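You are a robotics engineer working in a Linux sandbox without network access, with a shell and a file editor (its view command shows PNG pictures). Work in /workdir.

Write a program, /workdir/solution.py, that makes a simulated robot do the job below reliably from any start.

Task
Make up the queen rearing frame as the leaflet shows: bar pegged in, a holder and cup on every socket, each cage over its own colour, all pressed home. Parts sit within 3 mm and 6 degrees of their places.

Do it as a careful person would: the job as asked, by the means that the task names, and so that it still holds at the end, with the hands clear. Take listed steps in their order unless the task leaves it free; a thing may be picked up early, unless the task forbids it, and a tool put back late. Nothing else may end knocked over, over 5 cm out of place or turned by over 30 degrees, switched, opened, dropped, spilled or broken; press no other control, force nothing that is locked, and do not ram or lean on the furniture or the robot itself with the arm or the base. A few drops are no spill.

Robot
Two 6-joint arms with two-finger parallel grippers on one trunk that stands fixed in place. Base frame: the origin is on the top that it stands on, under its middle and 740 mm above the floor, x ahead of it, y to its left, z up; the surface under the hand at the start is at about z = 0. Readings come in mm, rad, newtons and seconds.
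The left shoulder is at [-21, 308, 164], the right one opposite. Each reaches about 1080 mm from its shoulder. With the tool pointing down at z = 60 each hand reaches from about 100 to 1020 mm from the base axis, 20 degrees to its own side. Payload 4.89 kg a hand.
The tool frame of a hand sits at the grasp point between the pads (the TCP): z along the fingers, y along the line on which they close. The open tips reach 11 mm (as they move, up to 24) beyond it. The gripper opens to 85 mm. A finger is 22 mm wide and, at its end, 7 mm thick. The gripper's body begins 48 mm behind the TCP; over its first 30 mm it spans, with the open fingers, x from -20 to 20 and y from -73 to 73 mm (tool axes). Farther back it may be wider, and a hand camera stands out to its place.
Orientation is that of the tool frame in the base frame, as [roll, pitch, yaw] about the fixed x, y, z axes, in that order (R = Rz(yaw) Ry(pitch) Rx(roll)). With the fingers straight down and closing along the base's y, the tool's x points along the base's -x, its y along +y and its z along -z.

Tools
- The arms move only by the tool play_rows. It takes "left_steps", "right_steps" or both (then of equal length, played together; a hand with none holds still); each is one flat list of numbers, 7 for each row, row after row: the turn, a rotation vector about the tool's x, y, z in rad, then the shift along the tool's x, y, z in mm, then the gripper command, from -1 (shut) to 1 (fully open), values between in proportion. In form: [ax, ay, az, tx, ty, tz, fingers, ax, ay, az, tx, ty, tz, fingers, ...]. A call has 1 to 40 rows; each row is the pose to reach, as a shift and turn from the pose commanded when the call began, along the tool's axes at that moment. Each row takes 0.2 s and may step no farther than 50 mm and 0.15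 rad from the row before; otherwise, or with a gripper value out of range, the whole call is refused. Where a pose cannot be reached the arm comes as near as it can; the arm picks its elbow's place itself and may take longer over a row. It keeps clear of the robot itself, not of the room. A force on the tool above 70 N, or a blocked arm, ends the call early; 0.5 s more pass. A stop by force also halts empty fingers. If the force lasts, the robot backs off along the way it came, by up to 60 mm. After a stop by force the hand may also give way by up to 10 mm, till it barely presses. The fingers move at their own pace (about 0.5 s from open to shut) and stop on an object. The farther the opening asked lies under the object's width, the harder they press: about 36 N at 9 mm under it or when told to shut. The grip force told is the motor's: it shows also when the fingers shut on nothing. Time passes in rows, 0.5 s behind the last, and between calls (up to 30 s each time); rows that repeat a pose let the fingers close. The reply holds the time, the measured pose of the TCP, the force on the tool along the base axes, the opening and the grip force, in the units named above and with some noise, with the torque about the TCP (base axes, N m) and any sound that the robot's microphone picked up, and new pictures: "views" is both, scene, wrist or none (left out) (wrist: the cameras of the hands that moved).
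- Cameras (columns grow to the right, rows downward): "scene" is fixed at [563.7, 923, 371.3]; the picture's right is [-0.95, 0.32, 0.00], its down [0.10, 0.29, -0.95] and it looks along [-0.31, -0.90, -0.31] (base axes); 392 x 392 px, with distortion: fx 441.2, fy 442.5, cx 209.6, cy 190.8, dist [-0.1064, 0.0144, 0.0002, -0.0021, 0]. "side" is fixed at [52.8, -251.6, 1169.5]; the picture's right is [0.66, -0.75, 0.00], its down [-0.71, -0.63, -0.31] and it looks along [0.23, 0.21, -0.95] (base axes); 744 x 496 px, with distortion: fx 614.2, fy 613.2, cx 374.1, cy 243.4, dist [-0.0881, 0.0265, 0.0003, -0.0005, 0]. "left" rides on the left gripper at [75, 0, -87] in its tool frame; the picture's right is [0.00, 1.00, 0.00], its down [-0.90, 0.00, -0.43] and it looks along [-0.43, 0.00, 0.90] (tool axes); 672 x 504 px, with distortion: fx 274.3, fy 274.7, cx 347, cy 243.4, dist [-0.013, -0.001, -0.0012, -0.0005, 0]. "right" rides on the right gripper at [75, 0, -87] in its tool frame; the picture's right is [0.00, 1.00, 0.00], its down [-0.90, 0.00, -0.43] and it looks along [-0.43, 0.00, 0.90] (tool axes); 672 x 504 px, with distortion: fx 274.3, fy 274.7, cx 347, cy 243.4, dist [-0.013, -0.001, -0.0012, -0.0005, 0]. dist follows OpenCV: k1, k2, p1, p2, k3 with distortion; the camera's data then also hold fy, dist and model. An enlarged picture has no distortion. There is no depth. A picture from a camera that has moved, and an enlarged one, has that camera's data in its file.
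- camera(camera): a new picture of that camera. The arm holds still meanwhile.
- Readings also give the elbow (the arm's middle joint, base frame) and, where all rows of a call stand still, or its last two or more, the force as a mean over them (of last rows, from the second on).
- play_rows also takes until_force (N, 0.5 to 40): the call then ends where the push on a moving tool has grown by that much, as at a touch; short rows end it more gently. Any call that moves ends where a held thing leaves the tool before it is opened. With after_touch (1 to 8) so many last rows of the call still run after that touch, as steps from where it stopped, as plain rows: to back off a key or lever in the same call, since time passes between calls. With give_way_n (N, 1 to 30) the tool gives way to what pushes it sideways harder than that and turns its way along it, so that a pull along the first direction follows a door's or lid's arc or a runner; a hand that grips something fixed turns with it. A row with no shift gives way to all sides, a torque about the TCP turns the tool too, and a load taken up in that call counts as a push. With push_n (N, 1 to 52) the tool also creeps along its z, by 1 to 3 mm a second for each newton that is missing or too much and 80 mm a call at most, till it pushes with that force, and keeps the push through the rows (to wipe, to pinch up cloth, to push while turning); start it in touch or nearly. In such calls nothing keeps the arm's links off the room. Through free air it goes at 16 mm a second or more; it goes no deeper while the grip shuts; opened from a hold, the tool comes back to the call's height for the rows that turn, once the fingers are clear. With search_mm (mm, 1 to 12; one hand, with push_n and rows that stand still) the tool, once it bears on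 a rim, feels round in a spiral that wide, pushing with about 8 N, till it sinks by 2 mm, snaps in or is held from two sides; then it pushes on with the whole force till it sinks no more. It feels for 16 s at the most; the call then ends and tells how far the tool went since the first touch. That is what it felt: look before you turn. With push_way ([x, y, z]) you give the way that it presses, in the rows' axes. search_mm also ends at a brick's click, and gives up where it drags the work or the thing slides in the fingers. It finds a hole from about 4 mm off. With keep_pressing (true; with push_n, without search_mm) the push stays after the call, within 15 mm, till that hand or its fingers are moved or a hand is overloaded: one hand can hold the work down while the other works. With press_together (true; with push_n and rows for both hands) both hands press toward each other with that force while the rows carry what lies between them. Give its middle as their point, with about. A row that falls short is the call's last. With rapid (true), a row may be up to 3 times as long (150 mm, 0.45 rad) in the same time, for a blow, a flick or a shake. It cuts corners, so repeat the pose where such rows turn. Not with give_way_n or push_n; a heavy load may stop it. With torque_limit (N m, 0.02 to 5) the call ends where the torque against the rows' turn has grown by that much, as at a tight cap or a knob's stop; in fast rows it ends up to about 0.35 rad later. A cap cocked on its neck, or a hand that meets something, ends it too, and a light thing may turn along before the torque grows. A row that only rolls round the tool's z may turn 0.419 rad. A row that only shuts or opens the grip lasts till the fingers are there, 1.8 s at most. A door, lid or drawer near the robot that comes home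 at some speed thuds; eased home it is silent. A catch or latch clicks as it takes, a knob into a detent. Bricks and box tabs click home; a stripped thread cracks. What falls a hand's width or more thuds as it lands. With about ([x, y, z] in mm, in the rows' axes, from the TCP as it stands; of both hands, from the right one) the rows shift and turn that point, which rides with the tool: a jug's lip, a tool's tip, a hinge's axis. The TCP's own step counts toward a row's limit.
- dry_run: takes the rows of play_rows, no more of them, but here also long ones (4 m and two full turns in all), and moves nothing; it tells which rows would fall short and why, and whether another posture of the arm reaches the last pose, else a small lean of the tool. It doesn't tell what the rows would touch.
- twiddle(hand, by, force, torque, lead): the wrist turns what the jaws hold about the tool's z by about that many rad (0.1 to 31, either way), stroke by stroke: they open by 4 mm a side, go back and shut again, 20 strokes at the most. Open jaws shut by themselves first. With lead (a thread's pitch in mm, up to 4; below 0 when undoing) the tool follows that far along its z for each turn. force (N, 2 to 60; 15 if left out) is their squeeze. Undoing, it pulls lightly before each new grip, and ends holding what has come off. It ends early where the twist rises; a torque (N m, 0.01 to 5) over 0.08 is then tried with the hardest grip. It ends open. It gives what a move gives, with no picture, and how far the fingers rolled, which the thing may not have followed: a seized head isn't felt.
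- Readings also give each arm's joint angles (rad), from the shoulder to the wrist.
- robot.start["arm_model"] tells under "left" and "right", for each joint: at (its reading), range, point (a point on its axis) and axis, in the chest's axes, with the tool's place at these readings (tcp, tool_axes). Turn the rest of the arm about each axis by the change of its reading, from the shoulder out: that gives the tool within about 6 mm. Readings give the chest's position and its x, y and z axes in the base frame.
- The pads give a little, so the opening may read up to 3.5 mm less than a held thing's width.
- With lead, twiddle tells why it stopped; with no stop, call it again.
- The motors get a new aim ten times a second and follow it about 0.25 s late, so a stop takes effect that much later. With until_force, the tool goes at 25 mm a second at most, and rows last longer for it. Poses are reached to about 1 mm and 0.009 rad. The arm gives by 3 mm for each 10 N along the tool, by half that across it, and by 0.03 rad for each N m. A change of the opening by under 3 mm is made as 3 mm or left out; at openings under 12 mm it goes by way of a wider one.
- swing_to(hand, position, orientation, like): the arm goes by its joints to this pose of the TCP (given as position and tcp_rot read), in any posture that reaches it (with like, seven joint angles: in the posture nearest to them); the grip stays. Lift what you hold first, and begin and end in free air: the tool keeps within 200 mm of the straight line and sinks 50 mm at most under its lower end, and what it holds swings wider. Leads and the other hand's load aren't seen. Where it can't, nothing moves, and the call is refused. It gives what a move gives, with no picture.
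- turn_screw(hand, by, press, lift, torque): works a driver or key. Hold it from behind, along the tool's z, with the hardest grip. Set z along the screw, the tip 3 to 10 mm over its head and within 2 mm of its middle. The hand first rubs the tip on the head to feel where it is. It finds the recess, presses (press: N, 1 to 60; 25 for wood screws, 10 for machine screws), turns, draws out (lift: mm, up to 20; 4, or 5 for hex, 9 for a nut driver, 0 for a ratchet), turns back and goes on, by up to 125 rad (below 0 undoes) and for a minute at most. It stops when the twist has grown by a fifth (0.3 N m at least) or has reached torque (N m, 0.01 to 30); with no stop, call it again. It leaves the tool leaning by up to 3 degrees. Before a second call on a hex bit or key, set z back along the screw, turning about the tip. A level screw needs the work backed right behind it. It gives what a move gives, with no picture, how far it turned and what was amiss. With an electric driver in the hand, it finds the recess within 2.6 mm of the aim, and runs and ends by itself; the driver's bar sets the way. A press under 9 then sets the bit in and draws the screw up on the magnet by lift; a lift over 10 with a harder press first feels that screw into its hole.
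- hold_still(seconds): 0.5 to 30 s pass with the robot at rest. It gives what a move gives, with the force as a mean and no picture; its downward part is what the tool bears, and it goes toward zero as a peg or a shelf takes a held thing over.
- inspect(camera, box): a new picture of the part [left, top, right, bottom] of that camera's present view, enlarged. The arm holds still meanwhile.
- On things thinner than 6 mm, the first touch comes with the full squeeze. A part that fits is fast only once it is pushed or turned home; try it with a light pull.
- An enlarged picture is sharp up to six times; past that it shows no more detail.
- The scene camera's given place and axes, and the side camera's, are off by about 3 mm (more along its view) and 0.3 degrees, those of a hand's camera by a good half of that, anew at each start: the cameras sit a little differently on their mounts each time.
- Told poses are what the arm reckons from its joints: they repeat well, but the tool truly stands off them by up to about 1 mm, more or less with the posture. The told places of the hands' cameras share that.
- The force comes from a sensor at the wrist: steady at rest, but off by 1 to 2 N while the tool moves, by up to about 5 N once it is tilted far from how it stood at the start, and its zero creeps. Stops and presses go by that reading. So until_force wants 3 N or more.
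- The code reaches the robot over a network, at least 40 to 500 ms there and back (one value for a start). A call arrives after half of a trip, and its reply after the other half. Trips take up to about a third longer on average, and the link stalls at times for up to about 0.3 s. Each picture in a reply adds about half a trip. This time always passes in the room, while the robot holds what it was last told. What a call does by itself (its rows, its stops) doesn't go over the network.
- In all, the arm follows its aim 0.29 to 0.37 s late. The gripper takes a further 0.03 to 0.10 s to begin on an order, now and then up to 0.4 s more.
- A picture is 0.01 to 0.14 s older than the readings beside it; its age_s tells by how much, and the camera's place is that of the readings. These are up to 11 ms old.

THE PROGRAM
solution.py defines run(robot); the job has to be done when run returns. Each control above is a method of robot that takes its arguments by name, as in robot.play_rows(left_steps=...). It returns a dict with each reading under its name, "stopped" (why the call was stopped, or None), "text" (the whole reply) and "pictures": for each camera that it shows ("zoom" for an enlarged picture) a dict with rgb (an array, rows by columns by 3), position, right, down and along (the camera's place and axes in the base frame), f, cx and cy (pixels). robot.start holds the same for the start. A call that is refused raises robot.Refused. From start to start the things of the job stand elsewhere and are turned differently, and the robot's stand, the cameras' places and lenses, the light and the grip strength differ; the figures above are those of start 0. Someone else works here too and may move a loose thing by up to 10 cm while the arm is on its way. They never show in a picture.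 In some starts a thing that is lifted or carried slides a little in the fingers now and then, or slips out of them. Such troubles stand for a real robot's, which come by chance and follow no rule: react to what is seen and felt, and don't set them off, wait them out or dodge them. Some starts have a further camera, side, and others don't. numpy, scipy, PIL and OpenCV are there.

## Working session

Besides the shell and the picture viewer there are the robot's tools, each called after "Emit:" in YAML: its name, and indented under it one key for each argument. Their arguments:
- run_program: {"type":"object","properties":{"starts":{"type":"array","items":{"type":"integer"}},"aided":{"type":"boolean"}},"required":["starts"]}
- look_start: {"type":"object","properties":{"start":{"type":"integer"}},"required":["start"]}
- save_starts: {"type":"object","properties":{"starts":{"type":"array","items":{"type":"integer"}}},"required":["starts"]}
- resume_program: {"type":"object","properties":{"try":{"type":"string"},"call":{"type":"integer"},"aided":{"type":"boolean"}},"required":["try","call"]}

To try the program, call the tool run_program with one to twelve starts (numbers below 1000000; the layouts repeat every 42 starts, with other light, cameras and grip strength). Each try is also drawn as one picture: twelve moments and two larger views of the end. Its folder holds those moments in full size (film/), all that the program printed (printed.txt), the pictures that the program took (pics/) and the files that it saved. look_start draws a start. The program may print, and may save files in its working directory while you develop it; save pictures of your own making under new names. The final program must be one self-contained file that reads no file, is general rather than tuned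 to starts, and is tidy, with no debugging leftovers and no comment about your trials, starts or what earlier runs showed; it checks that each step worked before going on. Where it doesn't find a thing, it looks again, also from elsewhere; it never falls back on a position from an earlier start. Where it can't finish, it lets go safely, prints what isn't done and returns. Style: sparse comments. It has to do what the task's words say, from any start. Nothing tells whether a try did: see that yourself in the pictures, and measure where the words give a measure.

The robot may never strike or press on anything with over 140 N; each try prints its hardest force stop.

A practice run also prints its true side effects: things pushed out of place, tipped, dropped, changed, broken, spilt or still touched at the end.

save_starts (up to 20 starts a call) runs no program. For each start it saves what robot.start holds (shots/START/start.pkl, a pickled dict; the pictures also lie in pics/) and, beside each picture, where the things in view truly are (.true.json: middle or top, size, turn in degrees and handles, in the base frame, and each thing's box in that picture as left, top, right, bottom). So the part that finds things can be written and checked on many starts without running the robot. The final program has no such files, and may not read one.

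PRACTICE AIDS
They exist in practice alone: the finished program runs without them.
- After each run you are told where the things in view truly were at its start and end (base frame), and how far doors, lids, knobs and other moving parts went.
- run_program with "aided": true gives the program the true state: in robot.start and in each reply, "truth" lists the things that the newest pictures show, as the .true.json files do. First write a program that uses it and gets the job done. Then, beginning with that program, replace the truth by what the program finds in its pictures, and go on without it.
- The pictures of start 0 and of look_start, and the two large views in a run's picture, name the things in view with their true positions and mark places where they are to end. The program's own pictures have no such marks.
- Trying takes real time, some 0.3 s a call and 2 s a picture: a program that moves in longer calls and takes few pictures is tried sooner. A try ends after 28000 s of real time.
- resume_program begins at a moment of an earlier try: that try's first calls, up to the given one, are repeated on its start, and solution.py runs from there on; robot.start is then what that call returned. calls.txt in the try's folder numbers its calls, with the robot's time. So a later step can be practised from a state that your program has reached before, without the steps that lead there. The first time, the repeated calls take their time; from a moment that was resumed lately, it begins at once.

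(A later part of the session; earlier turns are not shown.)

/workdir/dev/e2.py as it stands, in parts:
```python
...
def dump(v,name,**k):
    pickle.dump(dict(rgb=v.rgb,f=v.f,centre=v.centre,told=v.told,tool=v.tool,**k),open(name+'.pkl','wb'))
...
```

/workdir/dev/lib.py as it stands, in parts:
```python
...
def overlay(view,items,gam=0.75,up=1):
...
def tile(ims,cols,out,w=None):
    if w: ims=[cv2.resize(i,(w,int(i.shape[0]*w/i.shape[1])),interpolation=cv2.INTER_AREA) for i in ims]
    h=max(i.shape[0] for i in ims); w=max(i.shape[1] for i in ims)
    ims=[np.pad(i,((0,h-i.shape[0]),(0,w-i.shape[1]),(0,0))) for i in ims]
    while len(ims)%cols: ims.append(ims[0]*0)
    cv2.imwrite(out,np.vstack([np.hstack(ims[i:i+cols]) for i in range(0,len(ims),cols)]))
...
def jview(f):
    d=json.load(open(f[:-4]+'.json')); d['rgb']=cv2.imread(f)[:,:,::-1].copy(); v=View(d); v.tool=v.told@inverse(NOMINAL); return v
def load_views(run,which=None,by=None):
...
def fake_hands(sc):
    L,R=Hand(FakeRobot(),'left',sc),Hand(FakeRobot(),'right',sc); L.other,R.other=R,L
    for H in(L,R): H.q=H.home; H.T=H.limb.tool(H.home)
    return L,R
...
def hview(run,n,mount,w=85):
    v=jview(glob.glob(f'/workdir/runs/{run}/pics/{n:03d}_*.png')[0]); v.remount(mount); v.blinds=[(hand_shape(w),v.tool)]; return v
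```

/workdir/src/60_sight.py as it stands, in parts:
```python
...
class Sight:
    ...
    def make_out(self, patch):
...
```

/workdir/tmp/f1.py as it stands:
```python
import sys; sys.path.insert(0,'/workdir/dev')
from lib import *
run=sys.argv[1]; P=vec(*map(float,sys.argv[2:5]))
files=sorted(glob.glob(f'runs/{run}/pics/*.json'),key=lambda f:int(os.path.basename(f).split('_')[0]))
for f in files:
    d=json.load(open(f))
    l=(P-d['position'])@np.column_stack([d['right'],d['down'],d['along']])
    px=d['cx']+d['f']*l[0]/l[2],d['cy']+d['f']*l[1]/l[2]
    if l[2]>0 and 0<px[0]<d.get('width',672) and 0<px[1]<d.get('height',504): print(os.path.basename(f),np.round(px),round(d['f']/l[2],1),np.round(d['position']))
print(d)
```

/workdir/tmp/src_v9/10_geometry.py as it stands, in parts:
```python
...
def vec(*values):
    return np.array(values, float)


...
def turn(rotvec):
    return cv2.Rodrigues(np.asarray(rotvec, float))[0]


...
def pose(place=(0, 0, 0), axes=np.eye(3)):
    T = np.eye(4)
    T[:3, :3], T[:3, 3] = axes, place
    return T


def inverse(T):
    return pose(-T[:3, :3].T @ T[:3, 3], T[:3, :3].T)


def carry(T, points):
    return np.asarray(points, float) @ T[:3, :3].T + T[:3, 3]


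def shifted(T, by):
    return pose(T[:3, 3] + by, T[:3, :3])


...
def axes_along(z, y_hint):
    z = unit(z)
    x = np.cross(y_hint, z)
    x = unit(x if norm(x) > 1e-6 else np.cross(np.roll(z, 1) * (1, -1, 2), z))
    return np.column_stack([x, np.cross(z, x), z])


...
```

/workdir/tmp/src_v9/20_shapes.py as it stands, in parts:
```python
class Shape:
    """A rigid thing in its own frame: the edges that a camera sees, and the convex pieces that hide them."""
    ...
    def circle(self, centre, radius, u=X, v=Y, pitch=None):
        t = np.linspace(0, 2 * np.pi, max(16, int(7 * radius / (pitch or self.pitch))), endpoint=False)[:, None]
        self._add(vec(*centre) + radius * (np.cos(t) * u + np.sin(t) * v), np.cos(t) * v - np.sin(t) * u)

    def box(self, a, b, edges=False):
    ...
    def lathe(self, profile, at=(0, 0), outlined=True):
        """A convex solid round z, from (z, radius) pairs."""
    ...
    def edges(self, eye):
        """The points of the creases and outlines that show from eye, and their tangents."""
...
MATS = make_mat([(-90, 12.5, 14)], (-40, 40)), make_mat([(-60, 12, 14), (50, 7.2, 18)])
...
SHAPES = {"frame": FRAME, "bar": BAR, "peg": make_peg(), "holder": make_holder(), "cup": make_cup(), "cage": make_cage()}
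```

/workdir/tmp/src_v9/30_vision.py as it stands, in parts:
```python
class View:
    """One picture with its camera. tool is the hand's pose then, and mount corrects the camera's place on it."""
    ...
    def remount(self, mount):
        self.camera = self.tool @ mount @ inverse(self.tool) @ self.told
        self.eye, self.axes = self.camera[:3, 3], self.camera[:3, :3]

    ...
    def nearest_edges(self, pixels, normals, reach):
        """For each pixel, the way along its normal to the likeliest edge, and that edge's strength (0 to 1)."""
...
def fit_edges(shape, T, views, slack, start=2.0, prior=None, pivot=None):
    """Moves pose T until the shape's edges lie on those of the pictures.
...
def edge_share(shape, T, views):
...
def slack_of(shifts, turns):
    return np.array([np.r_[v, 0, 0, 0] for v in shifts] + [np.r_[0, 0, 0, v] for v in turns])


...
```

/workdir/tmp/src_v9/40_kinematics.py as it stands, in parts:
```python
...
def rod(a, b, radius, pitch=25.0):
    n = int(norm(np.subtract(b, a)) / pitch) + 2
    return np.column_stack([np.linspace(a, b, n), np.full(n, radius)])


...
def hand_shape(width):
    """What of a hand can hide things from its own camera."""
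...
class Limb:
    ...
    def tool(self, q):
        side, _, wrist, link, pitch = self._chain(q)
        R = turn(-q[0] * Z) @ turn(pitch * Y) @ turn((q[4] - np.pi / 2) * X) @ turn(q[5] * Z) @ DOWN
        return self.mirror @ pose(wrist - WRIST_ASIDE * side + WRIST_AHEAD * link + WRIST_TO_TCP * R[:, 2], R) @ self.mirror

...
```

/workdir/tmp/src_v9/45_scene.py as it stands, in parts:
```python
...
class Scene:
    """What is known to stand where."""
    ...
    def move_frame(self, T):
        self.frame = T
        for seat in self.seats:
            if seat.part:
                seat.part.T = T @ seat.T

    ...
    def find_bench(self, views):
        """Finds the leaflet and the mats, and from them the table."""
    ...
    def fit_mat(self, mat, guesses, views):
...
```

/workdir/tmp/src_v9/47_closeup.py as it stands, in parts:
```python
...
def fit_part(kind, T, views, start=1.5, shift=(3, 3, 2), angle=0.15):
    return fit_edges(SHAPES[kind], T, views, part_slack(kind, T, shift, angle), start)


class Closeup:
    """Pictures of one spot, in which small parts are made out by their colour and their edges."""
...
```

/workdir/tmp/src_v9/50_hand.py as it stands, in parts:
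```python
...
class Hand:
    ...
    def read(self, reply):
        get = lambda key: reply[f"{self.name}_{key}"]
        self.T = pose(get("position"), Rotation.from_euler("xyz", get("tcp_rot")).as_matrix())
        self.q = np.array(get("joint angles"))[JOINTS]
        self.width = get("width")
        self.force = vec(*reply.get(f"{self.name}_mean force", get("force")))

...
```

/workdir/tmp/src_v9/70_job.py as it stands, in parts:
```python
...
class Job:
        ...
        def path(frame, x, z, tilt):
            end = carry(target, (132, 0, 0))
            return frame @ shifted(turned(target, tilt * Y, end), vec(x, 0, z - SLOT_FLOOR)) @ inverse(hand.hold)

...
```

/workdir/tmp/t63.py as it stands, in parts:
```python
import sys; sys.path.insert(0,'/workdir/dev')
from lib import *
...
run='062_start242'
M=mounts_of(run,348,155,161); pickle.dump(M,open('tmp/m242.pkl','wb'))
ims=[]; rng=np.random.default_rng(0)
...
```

View /workdir/tmp/a.png

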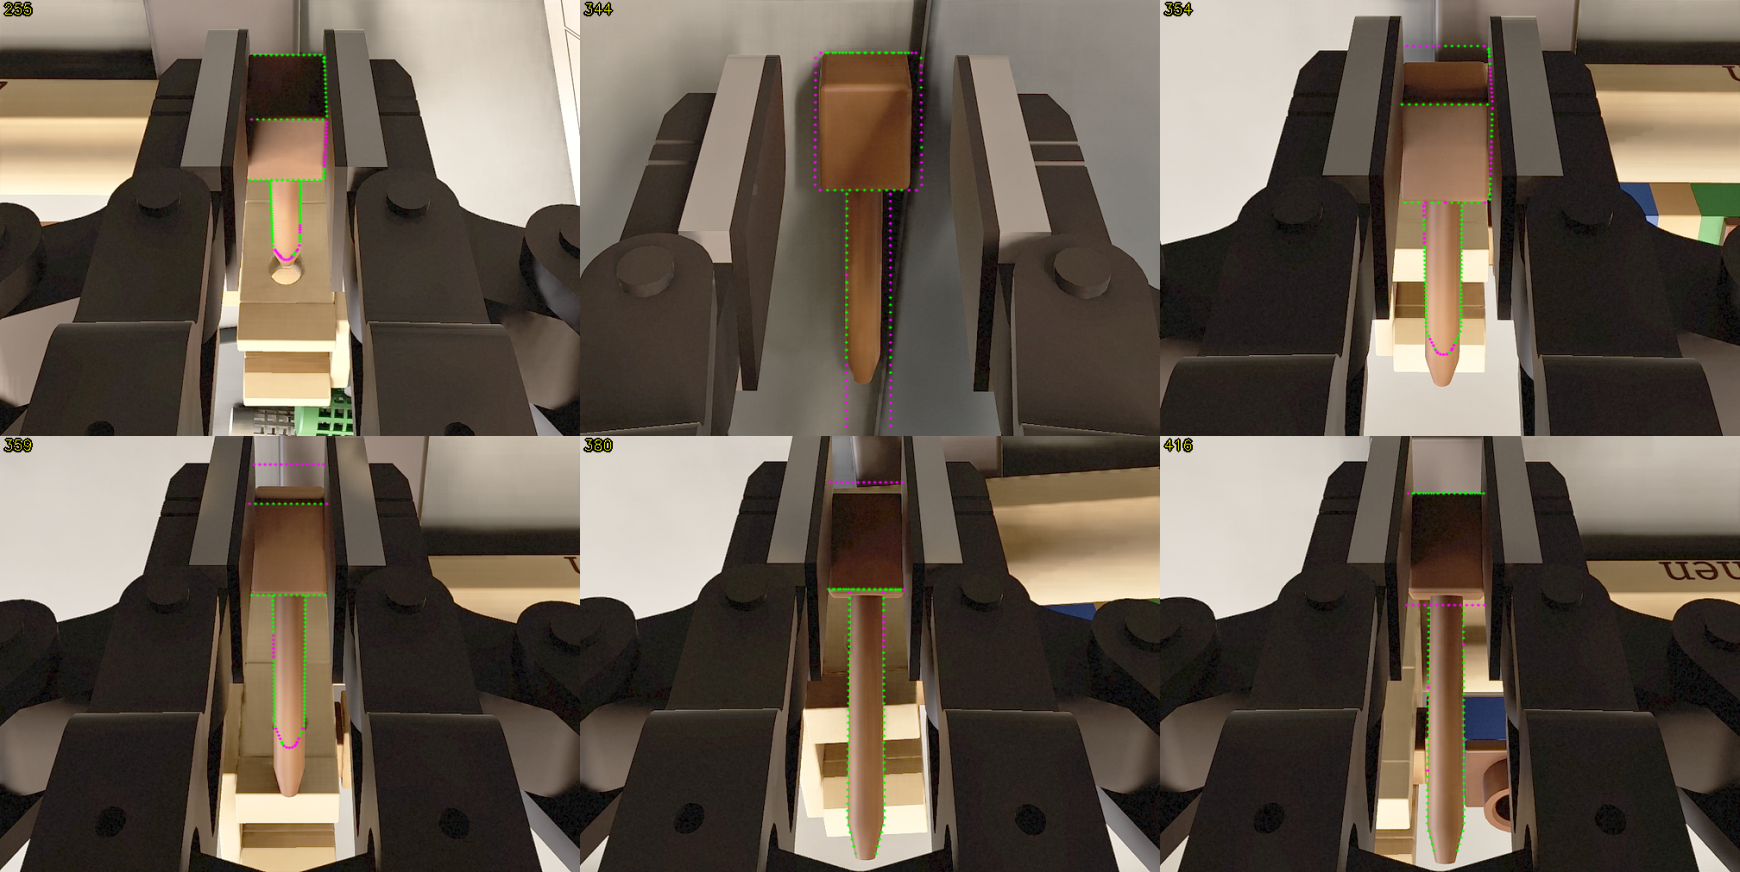

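```bash
cd /workdir && cat src/20_shapes.py | sed -n 1,175p; cat dev/log.py | head -70; ls -d runs/*/views.pkl | wc -l
```

```text
class Shape:
    """A rigid thing in its own frame: the edges that a camera sees, and the convex pieces that hide them."""

    def __init__(self, pitch):
        self.pitch = pitch
        self.points, self.tangents = np.zeros((0, 3)), np.zeros((0, 3))
        self.cones, self.knees, self.pieces, self.hulls, self.boxes, self.barrels = [], [], [], [], [], []

    def _add(self, points, tangents):
        self.points = np.vstack([self.points, points])
        self.tangents = np.vstack([self.tangents, np.broadcast_to(tangents, points.shape)])

    def line(self, a, b):
        a, b = vec(*a), vec(*b)
        n = max(2, int(norm(b - a) / self.pitch))
        self._add(a + np.outer((np.arange(n) + 0.7) / (n + 0.4), b - a), unit(b - a))

    def circle(self, centre, radius, u=X, v=Y, pitch=None):
        t = np.linspace(0, 2 * np.pi, max(16, int(7 * radius / (pitch or self.pitch))), endpoint=False)[:, None]
        self._add(vec(*centre) + radius * (np.cos(t) * u + np.sin(t) * v), np.cos(t) * v - np.sin(t) * u)

    def box(self, a, b, edges=False):
        low, high = np.minimum(a, b).astype(float), np.maximum(a, b).astype(float)
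        corners = np.array(list(itertools.product(*zip(low, high))))
        self.boxes.append((low, high))
        self.hulls.append(corners)
        self.pieces.append(np.column_stack([np.vstack([np.eye(3), -np.eye(3)]), np.r_[high, -low] - 0.1]))
        if edges:
            for p, q in itertools.combinations(corners, 2):
                if np.count_nonzero(p - q) == 1:
                    self.line(p, q)

    def lathe(self, profile, at=(0, 0), outlined=True):
        """A convex solid round z, from (z, radius) pairs."""
        t = np.linspace(0, 2 * np.pi, 16, endpoint=False)
        ring, at = np.column_stack([np.cos(t), np.sin(t), 0 * t]), vec(*at, 0)
        planes = [[0, 0, -1, -profile[0][0] - 0.05], [0, 0, 1, profile[-1][0] - 0.05]]
        slopes = [(r1 - r0) / (z1 - z0) for (z0, r0), (z1, r1) in zip(profile, profile[1:])]
        self.knees += [(at + z * Z, r, slopes[i:i + 2]) for i, (z, r) in enumerate(profile[1:-1])]
        for (z0, r0), (z1, r1), slope in zip(profile, profile[1:], slopes):
            planes += list(np.column_stack([ring - slope * Z, ring @ at + 0.975 * r0 - 0.05 - slope * z0]))
            if outlined and z1 - z0 > 2.5:
                self.cones.append((at, z0, r0, z1, r1))
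        self.pieces.append(np.array(planes))
        self.barrels.append((max(r for _, r in profile), profile[0][0], profile[-1][0], at[:2]))
        self.hulls.append(np.vstack([at + r * ring + z * Z for z, r in profile]))

    def mount(self, other, at, edges=True):
        """Adds another shape, shifted to a place."""
        at = vec(*at)
        self.pieces += [np.column_stack([p[:, :3], p[:, 3] + p[:, :3] @ at]) for p in other.pieces]
        self.hulls += [hull + at for hull in other.hulls]
        if edges:
            self._add(other.points + at, other.tangents)
            self.cones += [(c + at * (1, 1, 0), z0 + at[2], r0, z1 + at[2], r1) for c, z0, r0, z1, r1 in other.cones]
            self.knees += [(centre + at, r, slopes) for centre, r, slopes in other.knees]

    def hides(self, points, eye):
        hidden = np.zeros(len(points), bool)
        for planes in self.pieces:
            room = planes[:, 3] - points @ planes[:, :3].T
            rate = (eye - points) @ planes[:, :3].T
            t = room / np.where(np.abs(rate) < 1e-9, 1e-9, rate)
            enter = np.where(rate <= -1e-9, t, 0).max(1).clip(0)
            hidden |= enter < np.where(rate > -1e-9, t, 1).min(1).clip(None, 1)
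        return hidden

    def edges(self, eye):
        """The points of the creases and outlines that show from eye, and their tangents."""
        points, tangents = [self.points], [self.tangents]
        for at, z0, r0, z1, r1 in self.cones:
            d = eye - at
            reach = (r0 + (r1 - r0) * (d[2] - z0) / (z1 - z0)) / max(np.hypot(d[0], d[1]), 1e-6)
            if abs(reach) < 0.9:
                n = max(2, int((z1 - z0) / self.pitch))
                share = ((np.arange(n) + 0.5) / n)[:, None]
                for side in (-1, 1):
                    out = heading(bearing(d) + side * np.arccos(reach))
                    a, b = at + r0 * out + z0 * Z, at + r1 * out + z1 * Z
                    points.append(a + share * (b - a))
                    tangents.append(np.tile(unit(b - a), (n, 1)))
        for centre, r, slopes in self.knees:
            t = np.arange(0, 2 * np.pi, 1 / r)
            ring = np.column_stack([np.cos(t), np.sin(t), 0 * t])
            below, above = (((ring - slope * Z) * (eye - centre - r * ring)).sum(1) > 0 for slope in slopes)
            points.append(centre + r * ring[below != above])
            tangents.append(np.cross(Z, ring[below != above]))
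        points, tangents = np.vstack(points), np.vstack(tangents)
        seen = ~self.hides(points, eye)
        return points[seen], tangents[seen]


# The frame's x runs to its narrow slot and the pegs enter from -y. The bar's x runs to its tongue.
# A small part's origin is the end that goes in first, and its z points back from there.
COLOURS = ("blue", "green", "red", "yellow", "white")
SOCKETS = (88.0, 44.0, 0.0, -44.0, -88.0)
POST_IN, POST_OUT, FRAME_END, FRAME_HALF, POST_TOP = 112.0, 132.5, 137.0, 18.5, 82.0
SLOT_FLOOR, RAIL_TOP, HOLE_X, HOLE_Z = 50.0, 25.8, 122.0, 66.6
SLOTS = (1, 6.5), (-1, 10.5)
SOCKET_TOP = 22.0

# The bench is the table; its origin lies midway between the two mats. The easel bears the leaflet.
TABLE = (-416, -590), (355, 590)
FURNITURE = (345, -1200, 0), (1000, 1200, 200)  # what stands behind the table
EASEL_PLACE, LEAFLET = 160.0, pose((0, 0, 2), turn(-np.pi / 3 * Y))
MAT_PLACES, MAT_HALF, MAT_TOP, RING_PITCH = (305, -305), (145, 140), 8.0, 50
GRAZE = 0.7  # fingers may come this much nearer to the table and the mats than to other things


def make_mat(rows, rests=()):
    """A mat with rests for pegs and rows of five rings or studs, each given as (x, radius, top)."""
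    s = Shape(5.0)
    s.box((-MAT_HALF[0], -MAT_HALF[1], 0), (*MAT_HALF, MAT_TOP), edges=True)
    s.boxes = [((-MAT_HALF[0], -MAT_HALF[1], 0), (*MAT_HALF, MAT_TOP - GRAZE))] + [((11, y - 8, 0), (17, y + 8, 12.5)) for y in rests]
    for (x, radius, top), y in itertools.product(rows, RING_PITCH * np.arange(-2, 3)):
        s.circle((x, y, top), radius, pitch=1.5)
        s.barrels.append((radius, 0, top, (x, y)))
    return s


def make_leaflet():
    s = Shape(5.0)
    s.box((0, -212, -8), (308, 212, 0))
    s.line((0, -210, 0), (0, 210, 0))
    for y in (-210, 210):
        s.line((0, y, 0), (290, y, 0))
    return s


def make_frame(feet=True):
    s = Shape(2.0)
    s.box((-FRAME_END, -FRAME_HALF, 12), (FRAME_END, FRAME_HALF, RAIL_TOP))
    for end, slot in SLOTS:
        inner, outer, wall = end * POST_IN, end * POST_OUT, end * FRAME_END
        if feet:
            s.box((end * 85, -60, 0), (end * 125, 60, 12))
        s.box((inner, -FRAME_HALF, RAIL_TOP), (outer, FRAME_HALF, SLOT_FLOOR))
        s.box((outer, -FRAME_HALF, RAIL_TOP), (wall, FRAME_HALF, 78))
        s.line((wall, -FRAME_HALF, 78), (wall, FRAME_HALF, 78))
        for side in (1, -1):
            y = side * FRAME_HALF
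            s.box((inner, side * slot, SLOT_FLOOR), (outer, y, POST_TOP))
            s.line((inner, y, POST_TOP), (outer, y, POST_TOP))
            s.line((inner, y, RAIL_TOP), (inner, y, POST_TOP))
            s.line((wall, y, 12), (wall, y, 78))
            s.line((outer, y, 78), (wall, y, 78))
            s.line((0, y, RAIL_TOP), (inner, y, RAIL_TOP))
            s.line((0, y, 12), (wall, y, 12))
            s.circle((end * HOLE_X, y, HOLE_Z), 3.6, X, Z)
            for x in (inner, outer):
                s.line((x, side * (slot + 3), POST_TOP), (x, y, POST_TOP))
    return s


def make_slots():
    s = make_frame()
    s.points, s.tangents = np.zeros((0, 3)), np.zeros((0, 3))
    for (end, slot), side in itertools.product(SLOTS, (1, -1)):
        inner, outer = end * POST_IN, end * POST_OUT
        s.line((inner, side * (slot + 3), POST_TOP), (outer, side * (slot + 3), POST_TOP))
        s.line((inner, side * slot, SLOT_FLOOR), (inner, side * slot, 74))
        s.line((inner, side * (slot + 3), POST_TOP), (inner, side * slot, 74))
    return s


def make_bar():
    s = Shape(1.6)
    s.box((-132, -10, 0), (109, 10, 12))
    s.box((109, -6, 0), (132, 6, 12))
    for z in (0, 12):
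        s.line((-132, -10, z), (-132, 10, z))
        s.line((132, -6, z), (132, 6, z))
        for side in (1, -1):
            s.line((109, 6 * side, z), (132, 6 * side, z))
            s.line((109, 6 * side, z), (109, 10 * side, z))
import pickle,time,sys,traceback
np.set_printoptions(precision=1,suppress=True,linewidth=220,legacy='1.25')
_clock=[0,0]; _views=[]; _f=open('log.txt','w'); _kept=[]
import resource
def log(*a):
    if a and a[0]=='SEAT': a+=('MB',resource.getrusage(0).ru_maxrss//1024,'cpu',int(time.process_time()))
    print('%4d'%_clock[0],*[('%.2f'%x if isinstance(x,float) else x) for x in a],file=_f,flush=True)
def keep(sc):
    _kept.append(dict(clock=_clock[0],bench=sc.bench,easel=sc.easel,mats=[sc.mats[m] for m in MATS],frame=sc.frame,parts=[(p.kind,p.T,p.colour,sc.seats.index(p.seat) if p.seat else None) for p in sc.parts])); pickle.dump(_kept,open('scenes.pkl','wb'))
_call=Hand.call
def _c(self,control,**k):
    r=_call(self,control,**k); _clock[0]=r.get('clock',_clock[0]); _clock[1]+=1
    if r.get('heard') and r['heard']!='snap': log('      HEARD',r['heard'])
    if r.get('truth'):
        global _pegs
        now=[(t['centre'],t['tilt']) for t in r['truth'] if t['name']=='locking peg' and 55<t['centre'][2]<72]
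        if [t for _,t in now]!=_pegs: log('      TRUE PEGS',now,sys._getframe(2).f_code.co_name,sys._getframe(3).f_code.co_name)
        _pegs=[t for _,t in now]
    return r
_pegs=[]
Hand.call=_c
_view=Hand.view
def _rec(self,*a,**k):
    v=_view(self,*a,**k); by=sys._getframe(1).f_code.co_name
    _views.append(dict(told=v.told,f=v.f,centre=v.centre,tool=v.tool,mount=self.mount,w=self.width,hand=self.name,q={self.name:self.q,self.other.name:self.other.q},by=by,clock=_clock[0],call=_clock[1],frame=self.scene.frame,
        held=self.held and (self.held.kind,self.hold),seated=[i for i,s in enumerate(self.scene.seats) if s.part]))
    pickle.dump(_views,open('views.pkl','wb')); v.number=len(_views)-1
    if by not in('sweep',): log('        view',v.number,by,'call',_clock[1])
    return v
Hand.view=_rec
_run=run
def run(robot):
    try: _run(robot)
    except BaseException: log(traceback.format_exc()); raise
    finally:
        import resource; log('cpu',time.process_time(),'MB',resource.getrusage(0).ru_maxrss//1024)
def _si(self,*a): Exception.__init__(self,*a); log('      RAISED',*a,'in',sys._getframe(2).f_code.co_name,sys._getframe(3).f_code.co_name)
Setback.__init__=_si
125
```

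```bash
cd /workdir && sed -n 32,120p src/47_closeup.py; python3 tmp/f1.py 062_start242 532 521 7 | head -12 | cut -c1-80
```

```text
class Closeup:
    """Pictures of one spot, in which small parts are made out by their colour and their edges."""

    def __init__(self, scene, views, point, span=150):
        self.scene, self.z = scene, scene.level(point) + 9.0
        self.chart = Chart(point[:2] - span / 2, point[:2] + span / 2, 0.7)
        self.views, self.layers, self.open = [], [], []
        for view in views:
            layers, mask = scene.layers(self.chart, view, self.z, scene.known())
            if layers:
                self.views.append(view)
                self.layers.append(layers)
                self.open.append(self.chart.warp(view, mask.astype("f4"), self.z) > 0.98)

    def shadow(self, view, shape, T):
        hulls = [hull - view.eye for hull in hulls_of(shape, T)]
        return self.chart.footprint([view.eye + hull * (self.z - view.eye[2]) / hull[:, 2:] for hull in hulls])

    def evidence(self, kind, tint):
        """For each picture, how much each cell speaks for such a part (1) or against it (-1)."""
        size = 7 if kind == "cage" else 3
        tint = "cream" if kind == "holder" else tint
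        return [(2 * cv2.morphologyEx(layers[tint], cv2.MORPH_CLOSE, np.ones((size, size))) - 1) * shown
                for layers, shown in zip(self.layers, self.open)]

    def cover(self, kind, T, evidence):
        """The evidence inside a part's outline: its mean, and its sum in mm2 for each picture."""
        cells = np.concatenate([e[self.shadow(view, SHAPES[kind], T)] for view, e in zip(self.views, evidence)])
        return cells.sum() / max(len(cells), 1), cells.sum() * self.chart.cell ** 2 / len(evidence)

    def guesses(self, kind, evidence, near, within, rise):
        x, y = self.chart.offsets(near)
        allowed, guesses = np.hypot(x, y) < within, []
        centre = np.array(self.chart.shape) // 2
        for level in {rise + self.scene.level(near + (within + 8) * step) for step in (0 * X, X, -X, Y, -Y)}:
            for rest in resting_poses(kind):
                T, score = shifted(rest, self.chart.place(centre, level)), 0
                for view, e in zip(self.views, evidence):
                    shadow = self.shadow(view, SHAPES[kind], T)
                    cells = np.vstack([np.argwhere(shadow), centre])
                    (i, j), (k, m) = cells.min(0), cells.max(0) + 1
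                    anchor = int(centre[1] - j), int(centre[0] - i)
                    score = score + cv2.filter2D(e, -1, shadow[i:k, j:m].astype("f4"), anchor=anchor, borderType=cv2.BORDER_CONSTANT)
                best = np.unravel_index(np.where(allowed, score, -1e9).argmax(), score.shape)
                guesses.append((score[best], shifted(rest, self.chart.place(best, level))))
        return sorted(guesses, key=lambda guess: -guess[0])

    def make_out(self, kind, tint, near, within, rise):
        """The likeliest pose of such a part near this point and rise over the ground, with the share of its edges found and its cover."""
        evidence = self.evidence(kind, tint)
        guesses, starts = self.guesses(kind, evidence, near, within + rise / 2, rise), []
        for score, T in guesses:
            if score > 0.6 * guesses[0][0] > 0 and len(starts) < 10 and all(
                    norm(ends(kind, T) - ends(kind, S), axis=1).max() > 5 for S in starts):
                starts.append(T)
        best = None, 0.0, 0.0, 0.0
        for _ in range(2):
            fits = [fit_part(kind, T, self.views, 2.0) for T in starts]
            fits = [best] + [(T, share, *self.cover(kind, T, evidence)) for T, share in fits]
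            T, share, *_ = best = max(fits, key=lambda fit: fit[1] * np.sqrt(max(fit[3], 0)))
            if not 0.2 < share < 0.63:
                break
            middle, tipping = ends(kind, T).mean(0), np.cross(T[:3, 2], Z) / LENGTH[kind]
            starts = [turned(shifted(T, by * Z), lean * tipping, middle) for by in (-2, 2) for lean in (-6, 0, 6)]
            starts += lookalikes(kind, T)
        return best
000_left.json [632. 130.] 0.8 [514. 177. 364.]
000_scene.json [ 70. 253.] 0.4 [-93. 821. 643.]
000_side.json [142. 133.] 0.5 [ 305.   23. 1132.]
001_left.json [632. 130.] 0.8 [513. 177. 364.]
006_left.json [654. 213.] 0.7 [396.  60. 398.]
009_left.json [634. 398.] 0.7 [302.  90. 421.]
013_left.json [487. 352.] 0.7 [372. 310. 422.]
016_left.json [487. 213.] 0.7 [396. 310. 398.]
017_zoom.json [560. 356.] 1.1 [396. 310. 398.]
020_left.json [320. 214.] 0.7 [396. 560. 399.]
021_zoom.json [287. 358.] 1.1 [396. 559. 399.]
023_left.json [323. 350.] 0.7 [372. 560. 421.]
```

```bash
cd /workdir && sed -n '/def make_peg/,/^SHAPES/p' src/20_shapes.py; python3 tmp/f1.py 062_start242 532 521 7 | grep zoom | cut -c1-80 | head -14
```

```text
def make_peg():
    s = Shape(1.0)
    s.box((-7, -7, 41), (7, 7, 59), edges=True)
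    s.lathe([(0, 1.5), (5, 3), (41, 3)])
    s.circle((0, 0, 0), 1.5)
    return s


def make_holder():
    s = Shape(0.8)
    s.lathe([(0, 4.0), (1.5, 5.0), (6.8, 5.0)])
    s.lathe([(6.8, 8.0), (19.8, 8.0), (21, 7.15)])
    for z, r in ((0, 4.0), (6.8, 8.0), (21, 7.15), (21, 5.15)):
        s.circle((0, 0, z), r)
    return s


def make_cup():
    s = Shape(0.7)
    s.lathe([(0, 3.0), (1.4, 4.0), (7, 4.0)])
    s.lathe([(7, 5.8), (17.1, 5.8)])
    for z, r in ((0, 3.0), (7, 5.8), (17.1, 5.8), (17.1, 4.5)):
        s.circle((0, 0, z), r)
    return s


def make_cage():
    s = Shape(1.2)
    s.lathe([(0, 11.75), (11.1, 11.75)])
    s.lathe([(11.1, 11.5), (59.9, 11.5)])
    s.lathe([(59.9, 11.75), (66.5, 11.75), (68, 10.7)])
    for z, r in ((0, 11.75), (0, 9.8), (68, 10.7)):
        s.circle((0, 0, z), r)
    for z in (11.1, 59.9):
        s.circle((0, 0, z), 11.75, pitch=0.6)
    return s


MATS = make_mat([(-90, 12.5, 14)], (-40, 40)), make_mat([(-60, 12, 14), (50, 7.2, 18)])
BOARD = make_leaflet()
FRAME, WOODWORK, SLOT_EDGES, BAR = make_frame(), make_frame(feet=False), make_slots(), make_bar()
SHAPES = {"frame": FRAME, "bar": BAR, "peg": make_peg(), "holder": make_holder(), "cup": make_cup(), "cage": make_cage()}
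017_zoom.json [560. 356.] 1.1 [396. 310. 398.]
021_zoom.json [287. 358.] 1.1 [396. 559. 399.]
091_zoom.json [289. 502.] 1.8 [506. 385. 278.]
093_zoom.json [295. 411.] 1.4 [506. 238. 232.]
095_zoom.json [311. 276.] 4.6 [530. 514. 199.]
098_zoom.json [322. 259.] 4.5 [530. 410. 166.]
103_zoom.json [348. 456.] 3.6 [536. 346. 166.]
179_zoom.json [607. 321.] 2.1 [408. 368. 162.]
183_zoom.json [594. 296.] 2.0 [408. 369. 114.]
340_zoom.json [328. 247.] 6.9 [543. 436. 193.]
344_zoom.json [329. 259.] 6.8 [543. 433. 146.]
504_zoom.json [587. 155.] 1.2 [354. 268. 392.]
510_zoom.json [466. 279.] 1.3 [416. 563. 368.]
513_zoom.json [536. 439.] 1.2 [356. 519. 392.]
```

```bash
cd /workdir && cat > tmp/t64.py <<'E'
import sys; sys.path.insert(0,'/workdir/dev')
from lib import *
import lib
run='062_start242'; M=pickle.load(open('tmp/m242.pkl','rb')); P=SHAPES['peg']
vs=[hview(run,n,M['left']) for n in (95,98)]; fv=[hview(run,n,M['left'],23) for n in (340,344)]
ims=[]
for pitch in 0,-0.07,-0.14:
    T=pose((534,500,7),axes_along(vec(0.087,-1,-pitch),X))@pose(-50*Z)
    T,s=fit_part('peg',T,vs,2.0); T,s=fit_part('peg',T,vs,1.0)
    print(pitch,carry(T,(0,0,50)),T[:3,3],round(np.degrees(np.arcsin(-T[2,2])),1),'roll',T[2,0],round(s,2),[round(edge_share(P,T,[v]),2) for v in fv])
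    if pitch==0: T0=T
    if pitch!=-0.07: ims+=[overlay(v,[(P,T)],0.5) for v in vs]
T1,s=fit_part('peg',T0,vs+fv,1.0); print(carry(T1,(0,0,50)),T1[:3,3],s)
hold=inverse(fv[1].tool@pose(0*Z))@shifted(T1,14*Z); print('hold head',carry(hold,(0,0,50)),hold[:3,2])
h=hview(run,354,M['left'],13.5)
ims=ims[:2]+[overlay(fv[1],[(P,T1)],0.5)]+ims[2:]+[overlay(h,[(P,h.tool@hold)],0.5)]
tile(ims,3,'tmp/a.png',580)
E
python3 tmp/t64.py
```

```text
0 [533.41 500.05   6.41] [529.02 549.85   7.07] 0.8 roll -0.999867468532184 0.74 [np.float64(0.64), np.float64(0.56)]
-0.07 [533.41 500.05   6.41] [529.02 549.85   7.07] 0.8 roll -0.9998674826277714 0.74 [np.float64(0.64), np.float64(0.56)]
-0.14 [533.41 500.05   6.41] [529.02 549.85   7.07] 0.8 roll -0.9998672699444446 0.74 [np.float64(0.64), np.float64(0.56)]
[533.38 500.14   6.26] [529.03 549.95   7.06] 0.6757104009946178
hold head [-10.35  -0.3   27.02] [0.99 0.01 0.16]
```

View /workdir/tmp/a.png

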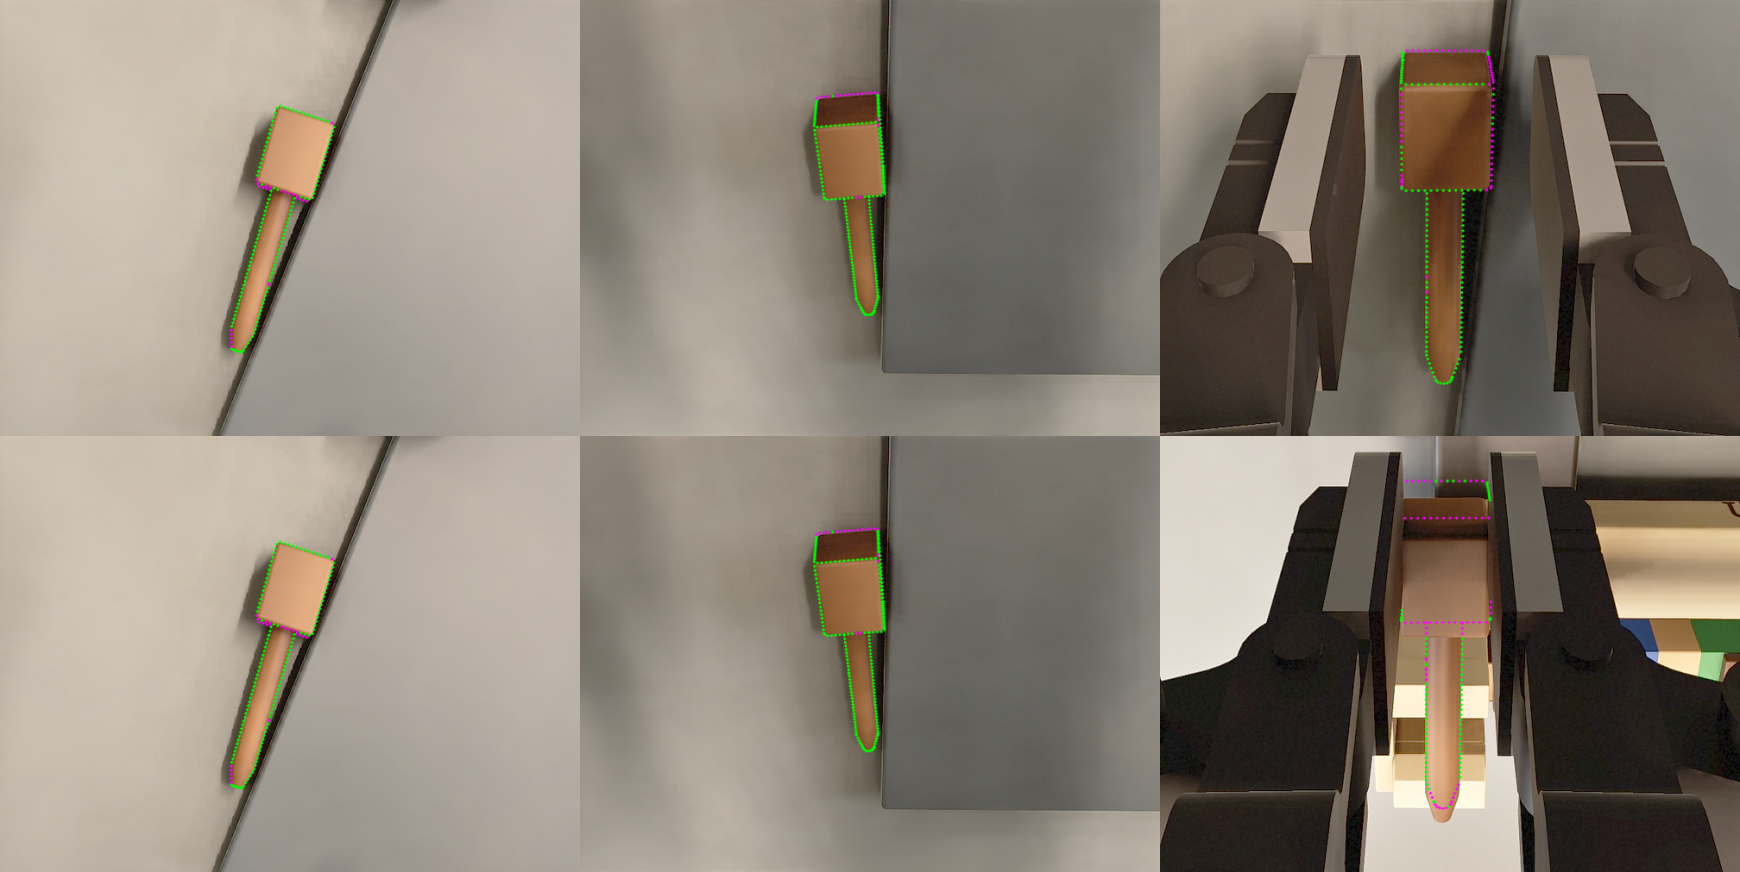

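```bash
cd /workdir && cat >> dev/lib.py <<'E'
def survey_of(run,M,frame):
    files=sorted(glob.glob(f'/workdir/runs/{run}/pics/*.png'),key=lambda f:int(os.path.basename(f).split('_')[0]))
    k=next(i for i,f in enumerate(files) if f.endswith('zoom.png'))-1; files=files[k:k+24]; views=[]
    for i,f in enumerate(files):
        v=jview(f); v.remount(M['left' if i<12 else 'right']); v.blinds=[(hand_shape(85),v.tool)]
        v.robot=np.vstack([rod((0,0,20),(-100,0,500),48)]+[rod((-21,y,0),(-21,y,300),90) for y in (308,-308)]); views.append(v)
    sc=Scene(); hands=fake_hands(sc); sc.find_bench(views[::2]); sc.move_frame(frame)
    for mat,T in sc.mats.items(): sc.fit_mat(mat,[T],views)
    return sc,hands,views
E
cat > tmp/t65.py <<'E'
import sys; sys.path.insert(0,'/workdir/dev')
from lib import *
import lib
run='062_start242'; M=pickle.load(open('tmp/m242.pkl','rb')); P=SHAPES['peg']
sc,hands,views=survey_of(run,M,pose((348.3,154.8,0),turn(np.radians(161)*Z)))
pickle.dump(dict(bench=sc.bench,easel=sc.easel,mats=[sc.mats[m] for m in MATS]),open('tmp/b242.pkl','wb'))
vs=[hview(run,n,M['left']) for n in (95,98)]
for v in vs: v.robot=views[0].robot
for near in vec(532,514,9),vec(531,516,9),vec(533,512,9):
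  c=Closeup(sc,vs,near)
  for rise in 0,6:
    T,s,cov,area=c.make_out('peg','orange',near,22,rise)
    print(rise,carry(T,(0,0,50)),T[:3,3],round(np.degrees(np.arcsin(-T[2,2])),1),round(s,2),round(cov,2),round(area))
E
python3 tmp/t65.py
```

```text
0 [531.67 499.74  26.6 ] [529.42 546.64   9.42] -20.1 0.47 0.5 333
6 [533.34 500.11  13.74] [528.94 549.48   7.2 ] -7.5 0.61 0.86 527
0 [533.41 500.02   6.43] [529.02 549.83   7.08] 0.7 0.74 0.95 563
6 [533.65 499.95   7.25] [528.8  549.68   9.11] 2.1 0.55 0.88 544
0 [533.41 500.03   6.43] [529.02 549.83   7.07] 0.7 0.74 0.94 560
6 [533.36 500.23  14.41] [528.87 549.55   7.52] -7.9 0.59 0.82 513
```

```bash
cd /workdir && cat > tmp/t66.py <<'E'
# collect peg in-hand views (small pickles)
import sys; sys.path.insert(0,'/workdir/dev')
from lib import *
out=[]
for f in sorted(glob.glob('runs/*/views.pkl')):
    run=os.path.dirname(f)
    if int(run[5:8]) not in (32,48,49,53,56): continue
    L=pickle.load(open(f,'rb'))
    which=[i for i,m in enumerate(L) if m['held'] and m['held'][0]=='peg' and m['by'] in('aim','sight_in')]
    for v in load_views(run,which): out.append((run,v.file,v.meta))
pickle.dump(out,open('tmp/peghand.pkl','wb')); print(len(out))
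E
python3 tmp/t66.py; nproc; grep -h "in hand\|wide" runs/056*/log.txt | head -0; python3 - <<'E'
import pickle,collections
o=pickle.load(open('/workdir/tmp/peghand.pkl','rb')); print(collections.Counter(m['by'] for _,_,m in o), len({r for r,_,_ in o}))
E
sed -n '/SEAT the peg at the white/,/SEAT the peg at the blue/p' runs/056_start114/log.txt | cut -c1-140 | head -70
```

```text
320
2
Counter({'sight_in': 219, 'aim': 101}) 47sed: can't read runs/056_start114/log.txt: No such file or directory
```

```bash
cd /workdir && ls -d runs/056* | tr '\n' ' '; f=$(ls -d runs/056* | head -1); sed -n '/SEAT the peg at the white/,/SEAT the peg at the blue/p' $f/log.txt | cut -c1-140 | head -70
```

```text
runs/056_start113 runs/056_start115 runs/056_start116 runs/056_start117 runs/056_start118 runs/056_start119 runs/056_start120 runs/056_start121 runs/056_start122 runs/056_start123 runs/056_start125 runs/056_start84  474 SEAT the peg at the white end 1 MB 257 cpu 78
 474     direct 2.04
 474    pick peg [258.1 102.9  16.7] [ 0.6 -0.8 -0.1] right tool [-0.   0.1 -1. ] hold [ 1. -0. -0.] [-57.   0.  20.] open 9.00 short 0
 492         view 84 follow call 228
 492     follow [-0.3 -0.1 -0.5] 0.60 0.72
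 498         view 85 follow call 232
 498     follow [ 0.1 -0.4 -0.2] 0.20 0.68
 506     grip [ 0.4 -0.   0.5] 14.10 [-0.3  0.5 -0.3]
 513         view 86 aim call 240
 513     in hand [-0.2 -0.3  0.3] -0.10 0.64
 513         view 87 frame_past call 241
 513     frame [-0.1 -1.8 -0.2] -0.14 0.77
 520         view 88 sight_in call 245
 520     in hand [-0.2  0.2  0. ] 0.10 0.77
 520         view 89 frame_past call 246
 520     frame [-0.3  0.4  0. ] 0.21 0.85
 527       push 46.60 [0. 0. 0.] 14.10 
 529       push 42.70 [-0.4  0.9  1. ] 14.10 
 530       push 39.30 [-1.2 -0.2 -0.6] 14.10 
 532       push 38.70 [-1.3 -0.3 -0.8] 14.10 
 534       push 37.60 [-1.6 -0.2 -0.7] 14.10 
 535       push 36.60 [-0.9 -0.1 -0.7] 14.10 
 537       push 32.70 [-0.6  0.2  0.1] 14.10 
 539       push 28.90 [-0.5  0.4  0.1] 14.10 
 540       push 25.80 [-0.1  0.7  0.6] 14.10 
 542       push 22.60 [-0.4  1.5 -0.9] 14.10 
 544       push 18.80 [0.  0.9 0.2] 14.10 
 545       push 15.50 [-0.1  0.4 -0.3] 14.10 
 547       push 11.80 [-0.1  0.4  0.2] 14.10 
 549       push 8.00 [-0.1  0.5 -0. ] 14.10 
 550       push 4.90 [-1.3 -1.  -0.2] 14.10 
 552       push 4.00 [-1.   0.4 -0.2] 14.10 
 554       push 3.50 [-1.6  0.9 -2.1] 14.10 
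 555       push 2.10 [-0.8  1.1  0. ] 14.10 
 557       push 0.40 [-3.4 -1.3  1.4] 14.10 
 559         view 90 sight_in call 270
 559         view 91 frame_past call 271
 559     frame [ 0.2  0.2 -0.1] -0.22 0.77
 559     peg short -0.24 0
 568         view 92 look call 276
 571         view 93 look call 278
 571     frame [-0.1 -0.3  0.7] -0.11 0.70
 571     stands [ 0.2 -0.5  0.1] [ 0.1 -0.1 -2.1] 0.65
 571 SEAT the peg at the blue end 1 MB 257 cpu 86
```

```bash
cd /workdir && cat > tmp/t67.py <<'E'
import sys; sys.path.insert(0,'/workdir/dev')
from lib import *
D=pickle.load(open('tmp/peghand.pkl','rb')); P=SHAPES['peg']
def load(run,f,m):
    d=json.load(open(f)); d['rgb']=cv2.imread(f[:-5]+'.png')[:,:,::-1].copy()
    return View(d,m['tool'],m['mount'],[(hand_shape(m['w']),m['tool'])])
def cross(T,v):
    pts,px,n,depth=v.edges(P,T); off,st=v.nearest_edges(px,n,2.0); f=st*np.exp(-0.5*(off/np.maximum(1.2,0.17*v.f/depth))**2)
    loc=carry(inverse(T),pts); c=abs(n[:,1])>0.8; tip=loc[:,2]<5
    return f[c&~tip].mean(), f[tip].mean() if tip.any() else np.nan, f[~c&~tip].mean()
R=[]
for a,b in zip(D,D[1:]):
    if a[2]['by']=='aim' and b[0]==a[0] and b[2]['call']-a[2]['call']<12:
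        v=load(*a); T=v.tool@b[2]['held'][1]; R.append((edge_share(P,T,[v]),*cross(T,v)))
        if R[-1][1]<0.45 or R[-1][0]<0.55: print(a[1],np.round(R[-1],2))
R=np.array(R); print(len(R)); print(np.nanpercentile(R,[0,5,25,50,95],axis=0))
E
python3 tmp/t67.py
```

```text
runs/048_start45/pics/504_zoom.json [0.64 0.31 0.91 0.77]
runs/048_start45/pics/591_zoom.json [0.65 0.25 0.93 0.82]
runs/048_start50/pics/255_zoom.json [0.53 0.3  0.84 0.58]
runs/048_start50/pics/328_zoom.json [0.57 0.33 0.98 0.6 ]
runs/048_start54/pics/244_zoom.json [0.66 0.4  0.94 0.74]
runs/048_start54/pics/293_zoom.json [0.56 0.22 0.96 0.64]
runs/048_start74/pics/253_zoom.json [0.6  0.31 0.83 0.68]
runs/048_start74/pics/326_zoom.json [0.47 0.17 0.93 0.52]
runs/048_start74/pics/329_zoom.json [0.56 0.29 0.96 0.61]
runs/048_start77/pics/244_zoom.json [0.56 0.31 0.94 0.61]
runs/048_start77/pics/296_zoom.json [0.58 0.36 0.95 0.61]
runs/049_start104/pics/266_zoom.json [0.56 0.4  0.91 0.57]
runs/049_start104/pics/400_zoom.json [0.62 0.45 0.98 0.62]
runs/049_start124/pics/288_zoom.json [0.66 0.3  0.97 0.8 ]
runs/049_start85/pics/260_zoom.json [0.65 0.39 0.94 0.74]
runs/049_start85/pics/332_zoom.json [0.67 0.34 0.94 0.8 ]
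runs/049_start88/pics/257_zoom.json [0.54 0.27 0.93 0.59]
runs/049_start88/pics/310_zoom.json [0.56 0.24 0.94 0.62]
runs/049_start89/pics/254_zoom.json [0.67 0.32 0.94 0.79]
runs/049_start89/pics/310_zoom.json [0.64 0.34 0.93 0.72]
runs/049_start91/pics/256_zoom.json [0.61 0.43 0.98 0.61]
runs/049_start93/pics/265_zoom.json [0.69 0.36 0.96 0.82]
runs/049_start93/pics/353_zoom.json [0.65 0.39 0.56 0.75]
runs/049_start94/pics/255_zoom.json [0.61 0.45 0.96 0.61]
runs/049_start94/pics/325_zoom.json [0.57 0.34 0.92 0.62]
runs/049_start98/pics/272_zoom.json [0.57 0.42 0.91 0.58]
runs/049_start99/pics/271_zoom.json [0.66 0.32 0.97 0.79]
runs/049_start99/pics/379_zoom.json [0.65 0.35 0.98 0.72]
runs/053_start100/pics/254_zoom.json [0.48 0.27 0.72 0.53]
runs/053_start100/pics/307_zoom.json [0.66 0.37 0.91 0.75]
runs/053_start101/pics/259_zoom.json [0.67 0.35 0.9  0.8 ]
runs/053_start101/pics/331_zoom.json [0.64 0.21 0.96 0.81]
runs/053_start102/pics/243_zoom.json [0.6  0.41 0.95 0.62]
runs/053_start102/pics/296_zoom.json [0.59 0.25 0.62 0.69]
runs/053_start103/pics/310_zoom.json [0.63 0.36 0.72 0.7 ]
runs/053_start106/pics/324_zoom.json [0.62 0.31 0.88 0.72]
runs/053_start107/pics/254_zoom.json [0.59 0.37 0.87 0.64]
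runs/053_start107/pics/338_zoom.json [0.58 0.31 0.95 0.63]
runs/053_start109/pics/268_zoom.json [0.61 0.33 0.87 0.71]
runs/053_start109/pics/346_zoom.json [0.58 0.37 0.9  0.61]
runs/053_start111/pics/265_zoom.json [0.54 0.46 0.85 0.52]
runs/053_start112/pics/265_zoom.json [0.6  0.2  0.89 0.76]
runs/053_start112/pics/321_zoom.json [0.63 0.33 0.93 0.7 ]
runs/053_start112/pics/454_zoom.json [0.66 0.32 0.95 0.79]
runs/053_start114/pics/311_zoom.json [0.59 0.42 0.92 0.6 ]
runs/056_start115/pics/353_zoom.json [0.64 0.31 0.94 0.76]
runs/056_start116/pics/251_zoom.json [0.59 0.3  0.86 0.67]
runs/056_start116/pics/303_zoom.json [0.57 0.29 0.9  0.63]
runs/056_start119/pics/255_zoom.json [0.57 0.34 0.94 0.6 ]
runs/056_start119/pics/325_zoom.json [0.57 0.37 0.97 0.58]
runs/056_start120/pics/369_zoom.json [0.59 0.39 0.92 0.62]
runs/056_start121/pics/258_zoom.json [0.64 0.36 0.97 0.7 ]
runs/056_start122/pics/255_zoom.json [0.62 0.36 0.89 0.7 ]
runs/056_start122/pics/325_zoom.json [0.65 0.33 0.97 0.77]
runs/056_start123/pics/266_zoom.json [0.59 0.4  0.95 0.61]
runs/056_start123/pics/316_zoom.json [0.66 0.32 0.97 0.79]
runs/056_start125/pics/284_zoom.json [0.51 0.33 0.91 0.53]
runs/056_start125/pics/372_zoom.json [0.62 0.3  0.86 0.75]
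101
[[0.47 0.17 0.56 0.51]
 [0.54 0.25 0.72 0.57]
 [0.59 0.33 0.89 0.61]
 [0.64 0.4  0.94 0.67]
 [0.75 0.62 0.98 0.82]]
```

```bash
cd /workdir && cat > tmp/t68.py <<'E'
exec(open('tmp/t67.py').read().split('def cross')[0])
def ends_shape(inset,tip=True):
    s=Shape(1.0); s.box((-7+inset,-7+inset,41+inset),(7-inset,7-inset,59-inset),edges=True); s.lathe([(0,1.5),(5,3),(41,3)]); s.circle((0,0,0),1.5); return s
def cross(P,T,v):
    pts,px,n,depth=v.edges(P,T); off,st=v.nearest_edges(px,n,2.0); f=st*np.exp(-0.5*(off/np.maximum(1.2,0.17*v.f/depth))**2)
    loc=carry(inverse(T),pts); c=abs(n[:,1])>0.8; tip=loc[:,2]<5
    return f[c&~tip].mean(), f[tip].mean() if tip.any() else np.nan, f[~c&(loc[:,2]>40.9)].mean(), f[~c&~tip&(loc[:,2]<40.9)].mean()
V=[]
for a,b in zip(D,D[1:]):
    if a[2]['by']=='aim' and b[0]==a[0] and b[2]['call']-a[2]['call']<12: v=load(*a); V.append((v,v.tool@b[2]['held'][1]))
V=V[::2]
for inset in 0,0.1,0.2,0.3,0.4:
    S=ends_shape(inset); R=[]
    for v,T in V:
        ac=v.tool[:3,1]; T2,s=fit_edges(S,T,[v],slack_of([3*v.tool[:3,0],3*v.tool[:3,2],0.3*ac],[0.1*ac]),1.0,pivot=vec(0,0,50))
        R.append((s,*cross(S,T2,v),T2[2,3]-T[2,3],carry(T2,(0,0,50))[2]-carry(T,(0,0,50))[2]))
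    print(inset,np.nanmean(R,0),np.nanstd(R,0))
E
python3 tmp/t68.py 2>&1 | grep -v Warn
```

```text
0 [ 0.67  0.56  0.92  0.35  0.81 -0.89 -1.39] [0.07 0.17 0.07 0.14 0.05 1.03 1.58]
0.1 [ 0.67  0.6   0.92  0.38  0.81 -0.79 -1.3 ] [0.06 0.12 0.07 0.16 0.05 0.84 1.35]
0.2 [ 0.66  0.59  0.92  0.42  0.82 -0.66 -1.06] [0.06 0.1  0.07 0.16 0.06 0.63 0.96]
0.3 [ 0.67  0.53  0.92  0.53  0.82 -0.5  -0.82] [0.06 0.11 0.07 0.14 0.05 0.7  1.09]
0.4 [ 0.68  0.49  0.9   0.6   0.82 -0.42 -0.67] [0.05 0.11 0.07 0.11 0.06 0.6  0.92]
```

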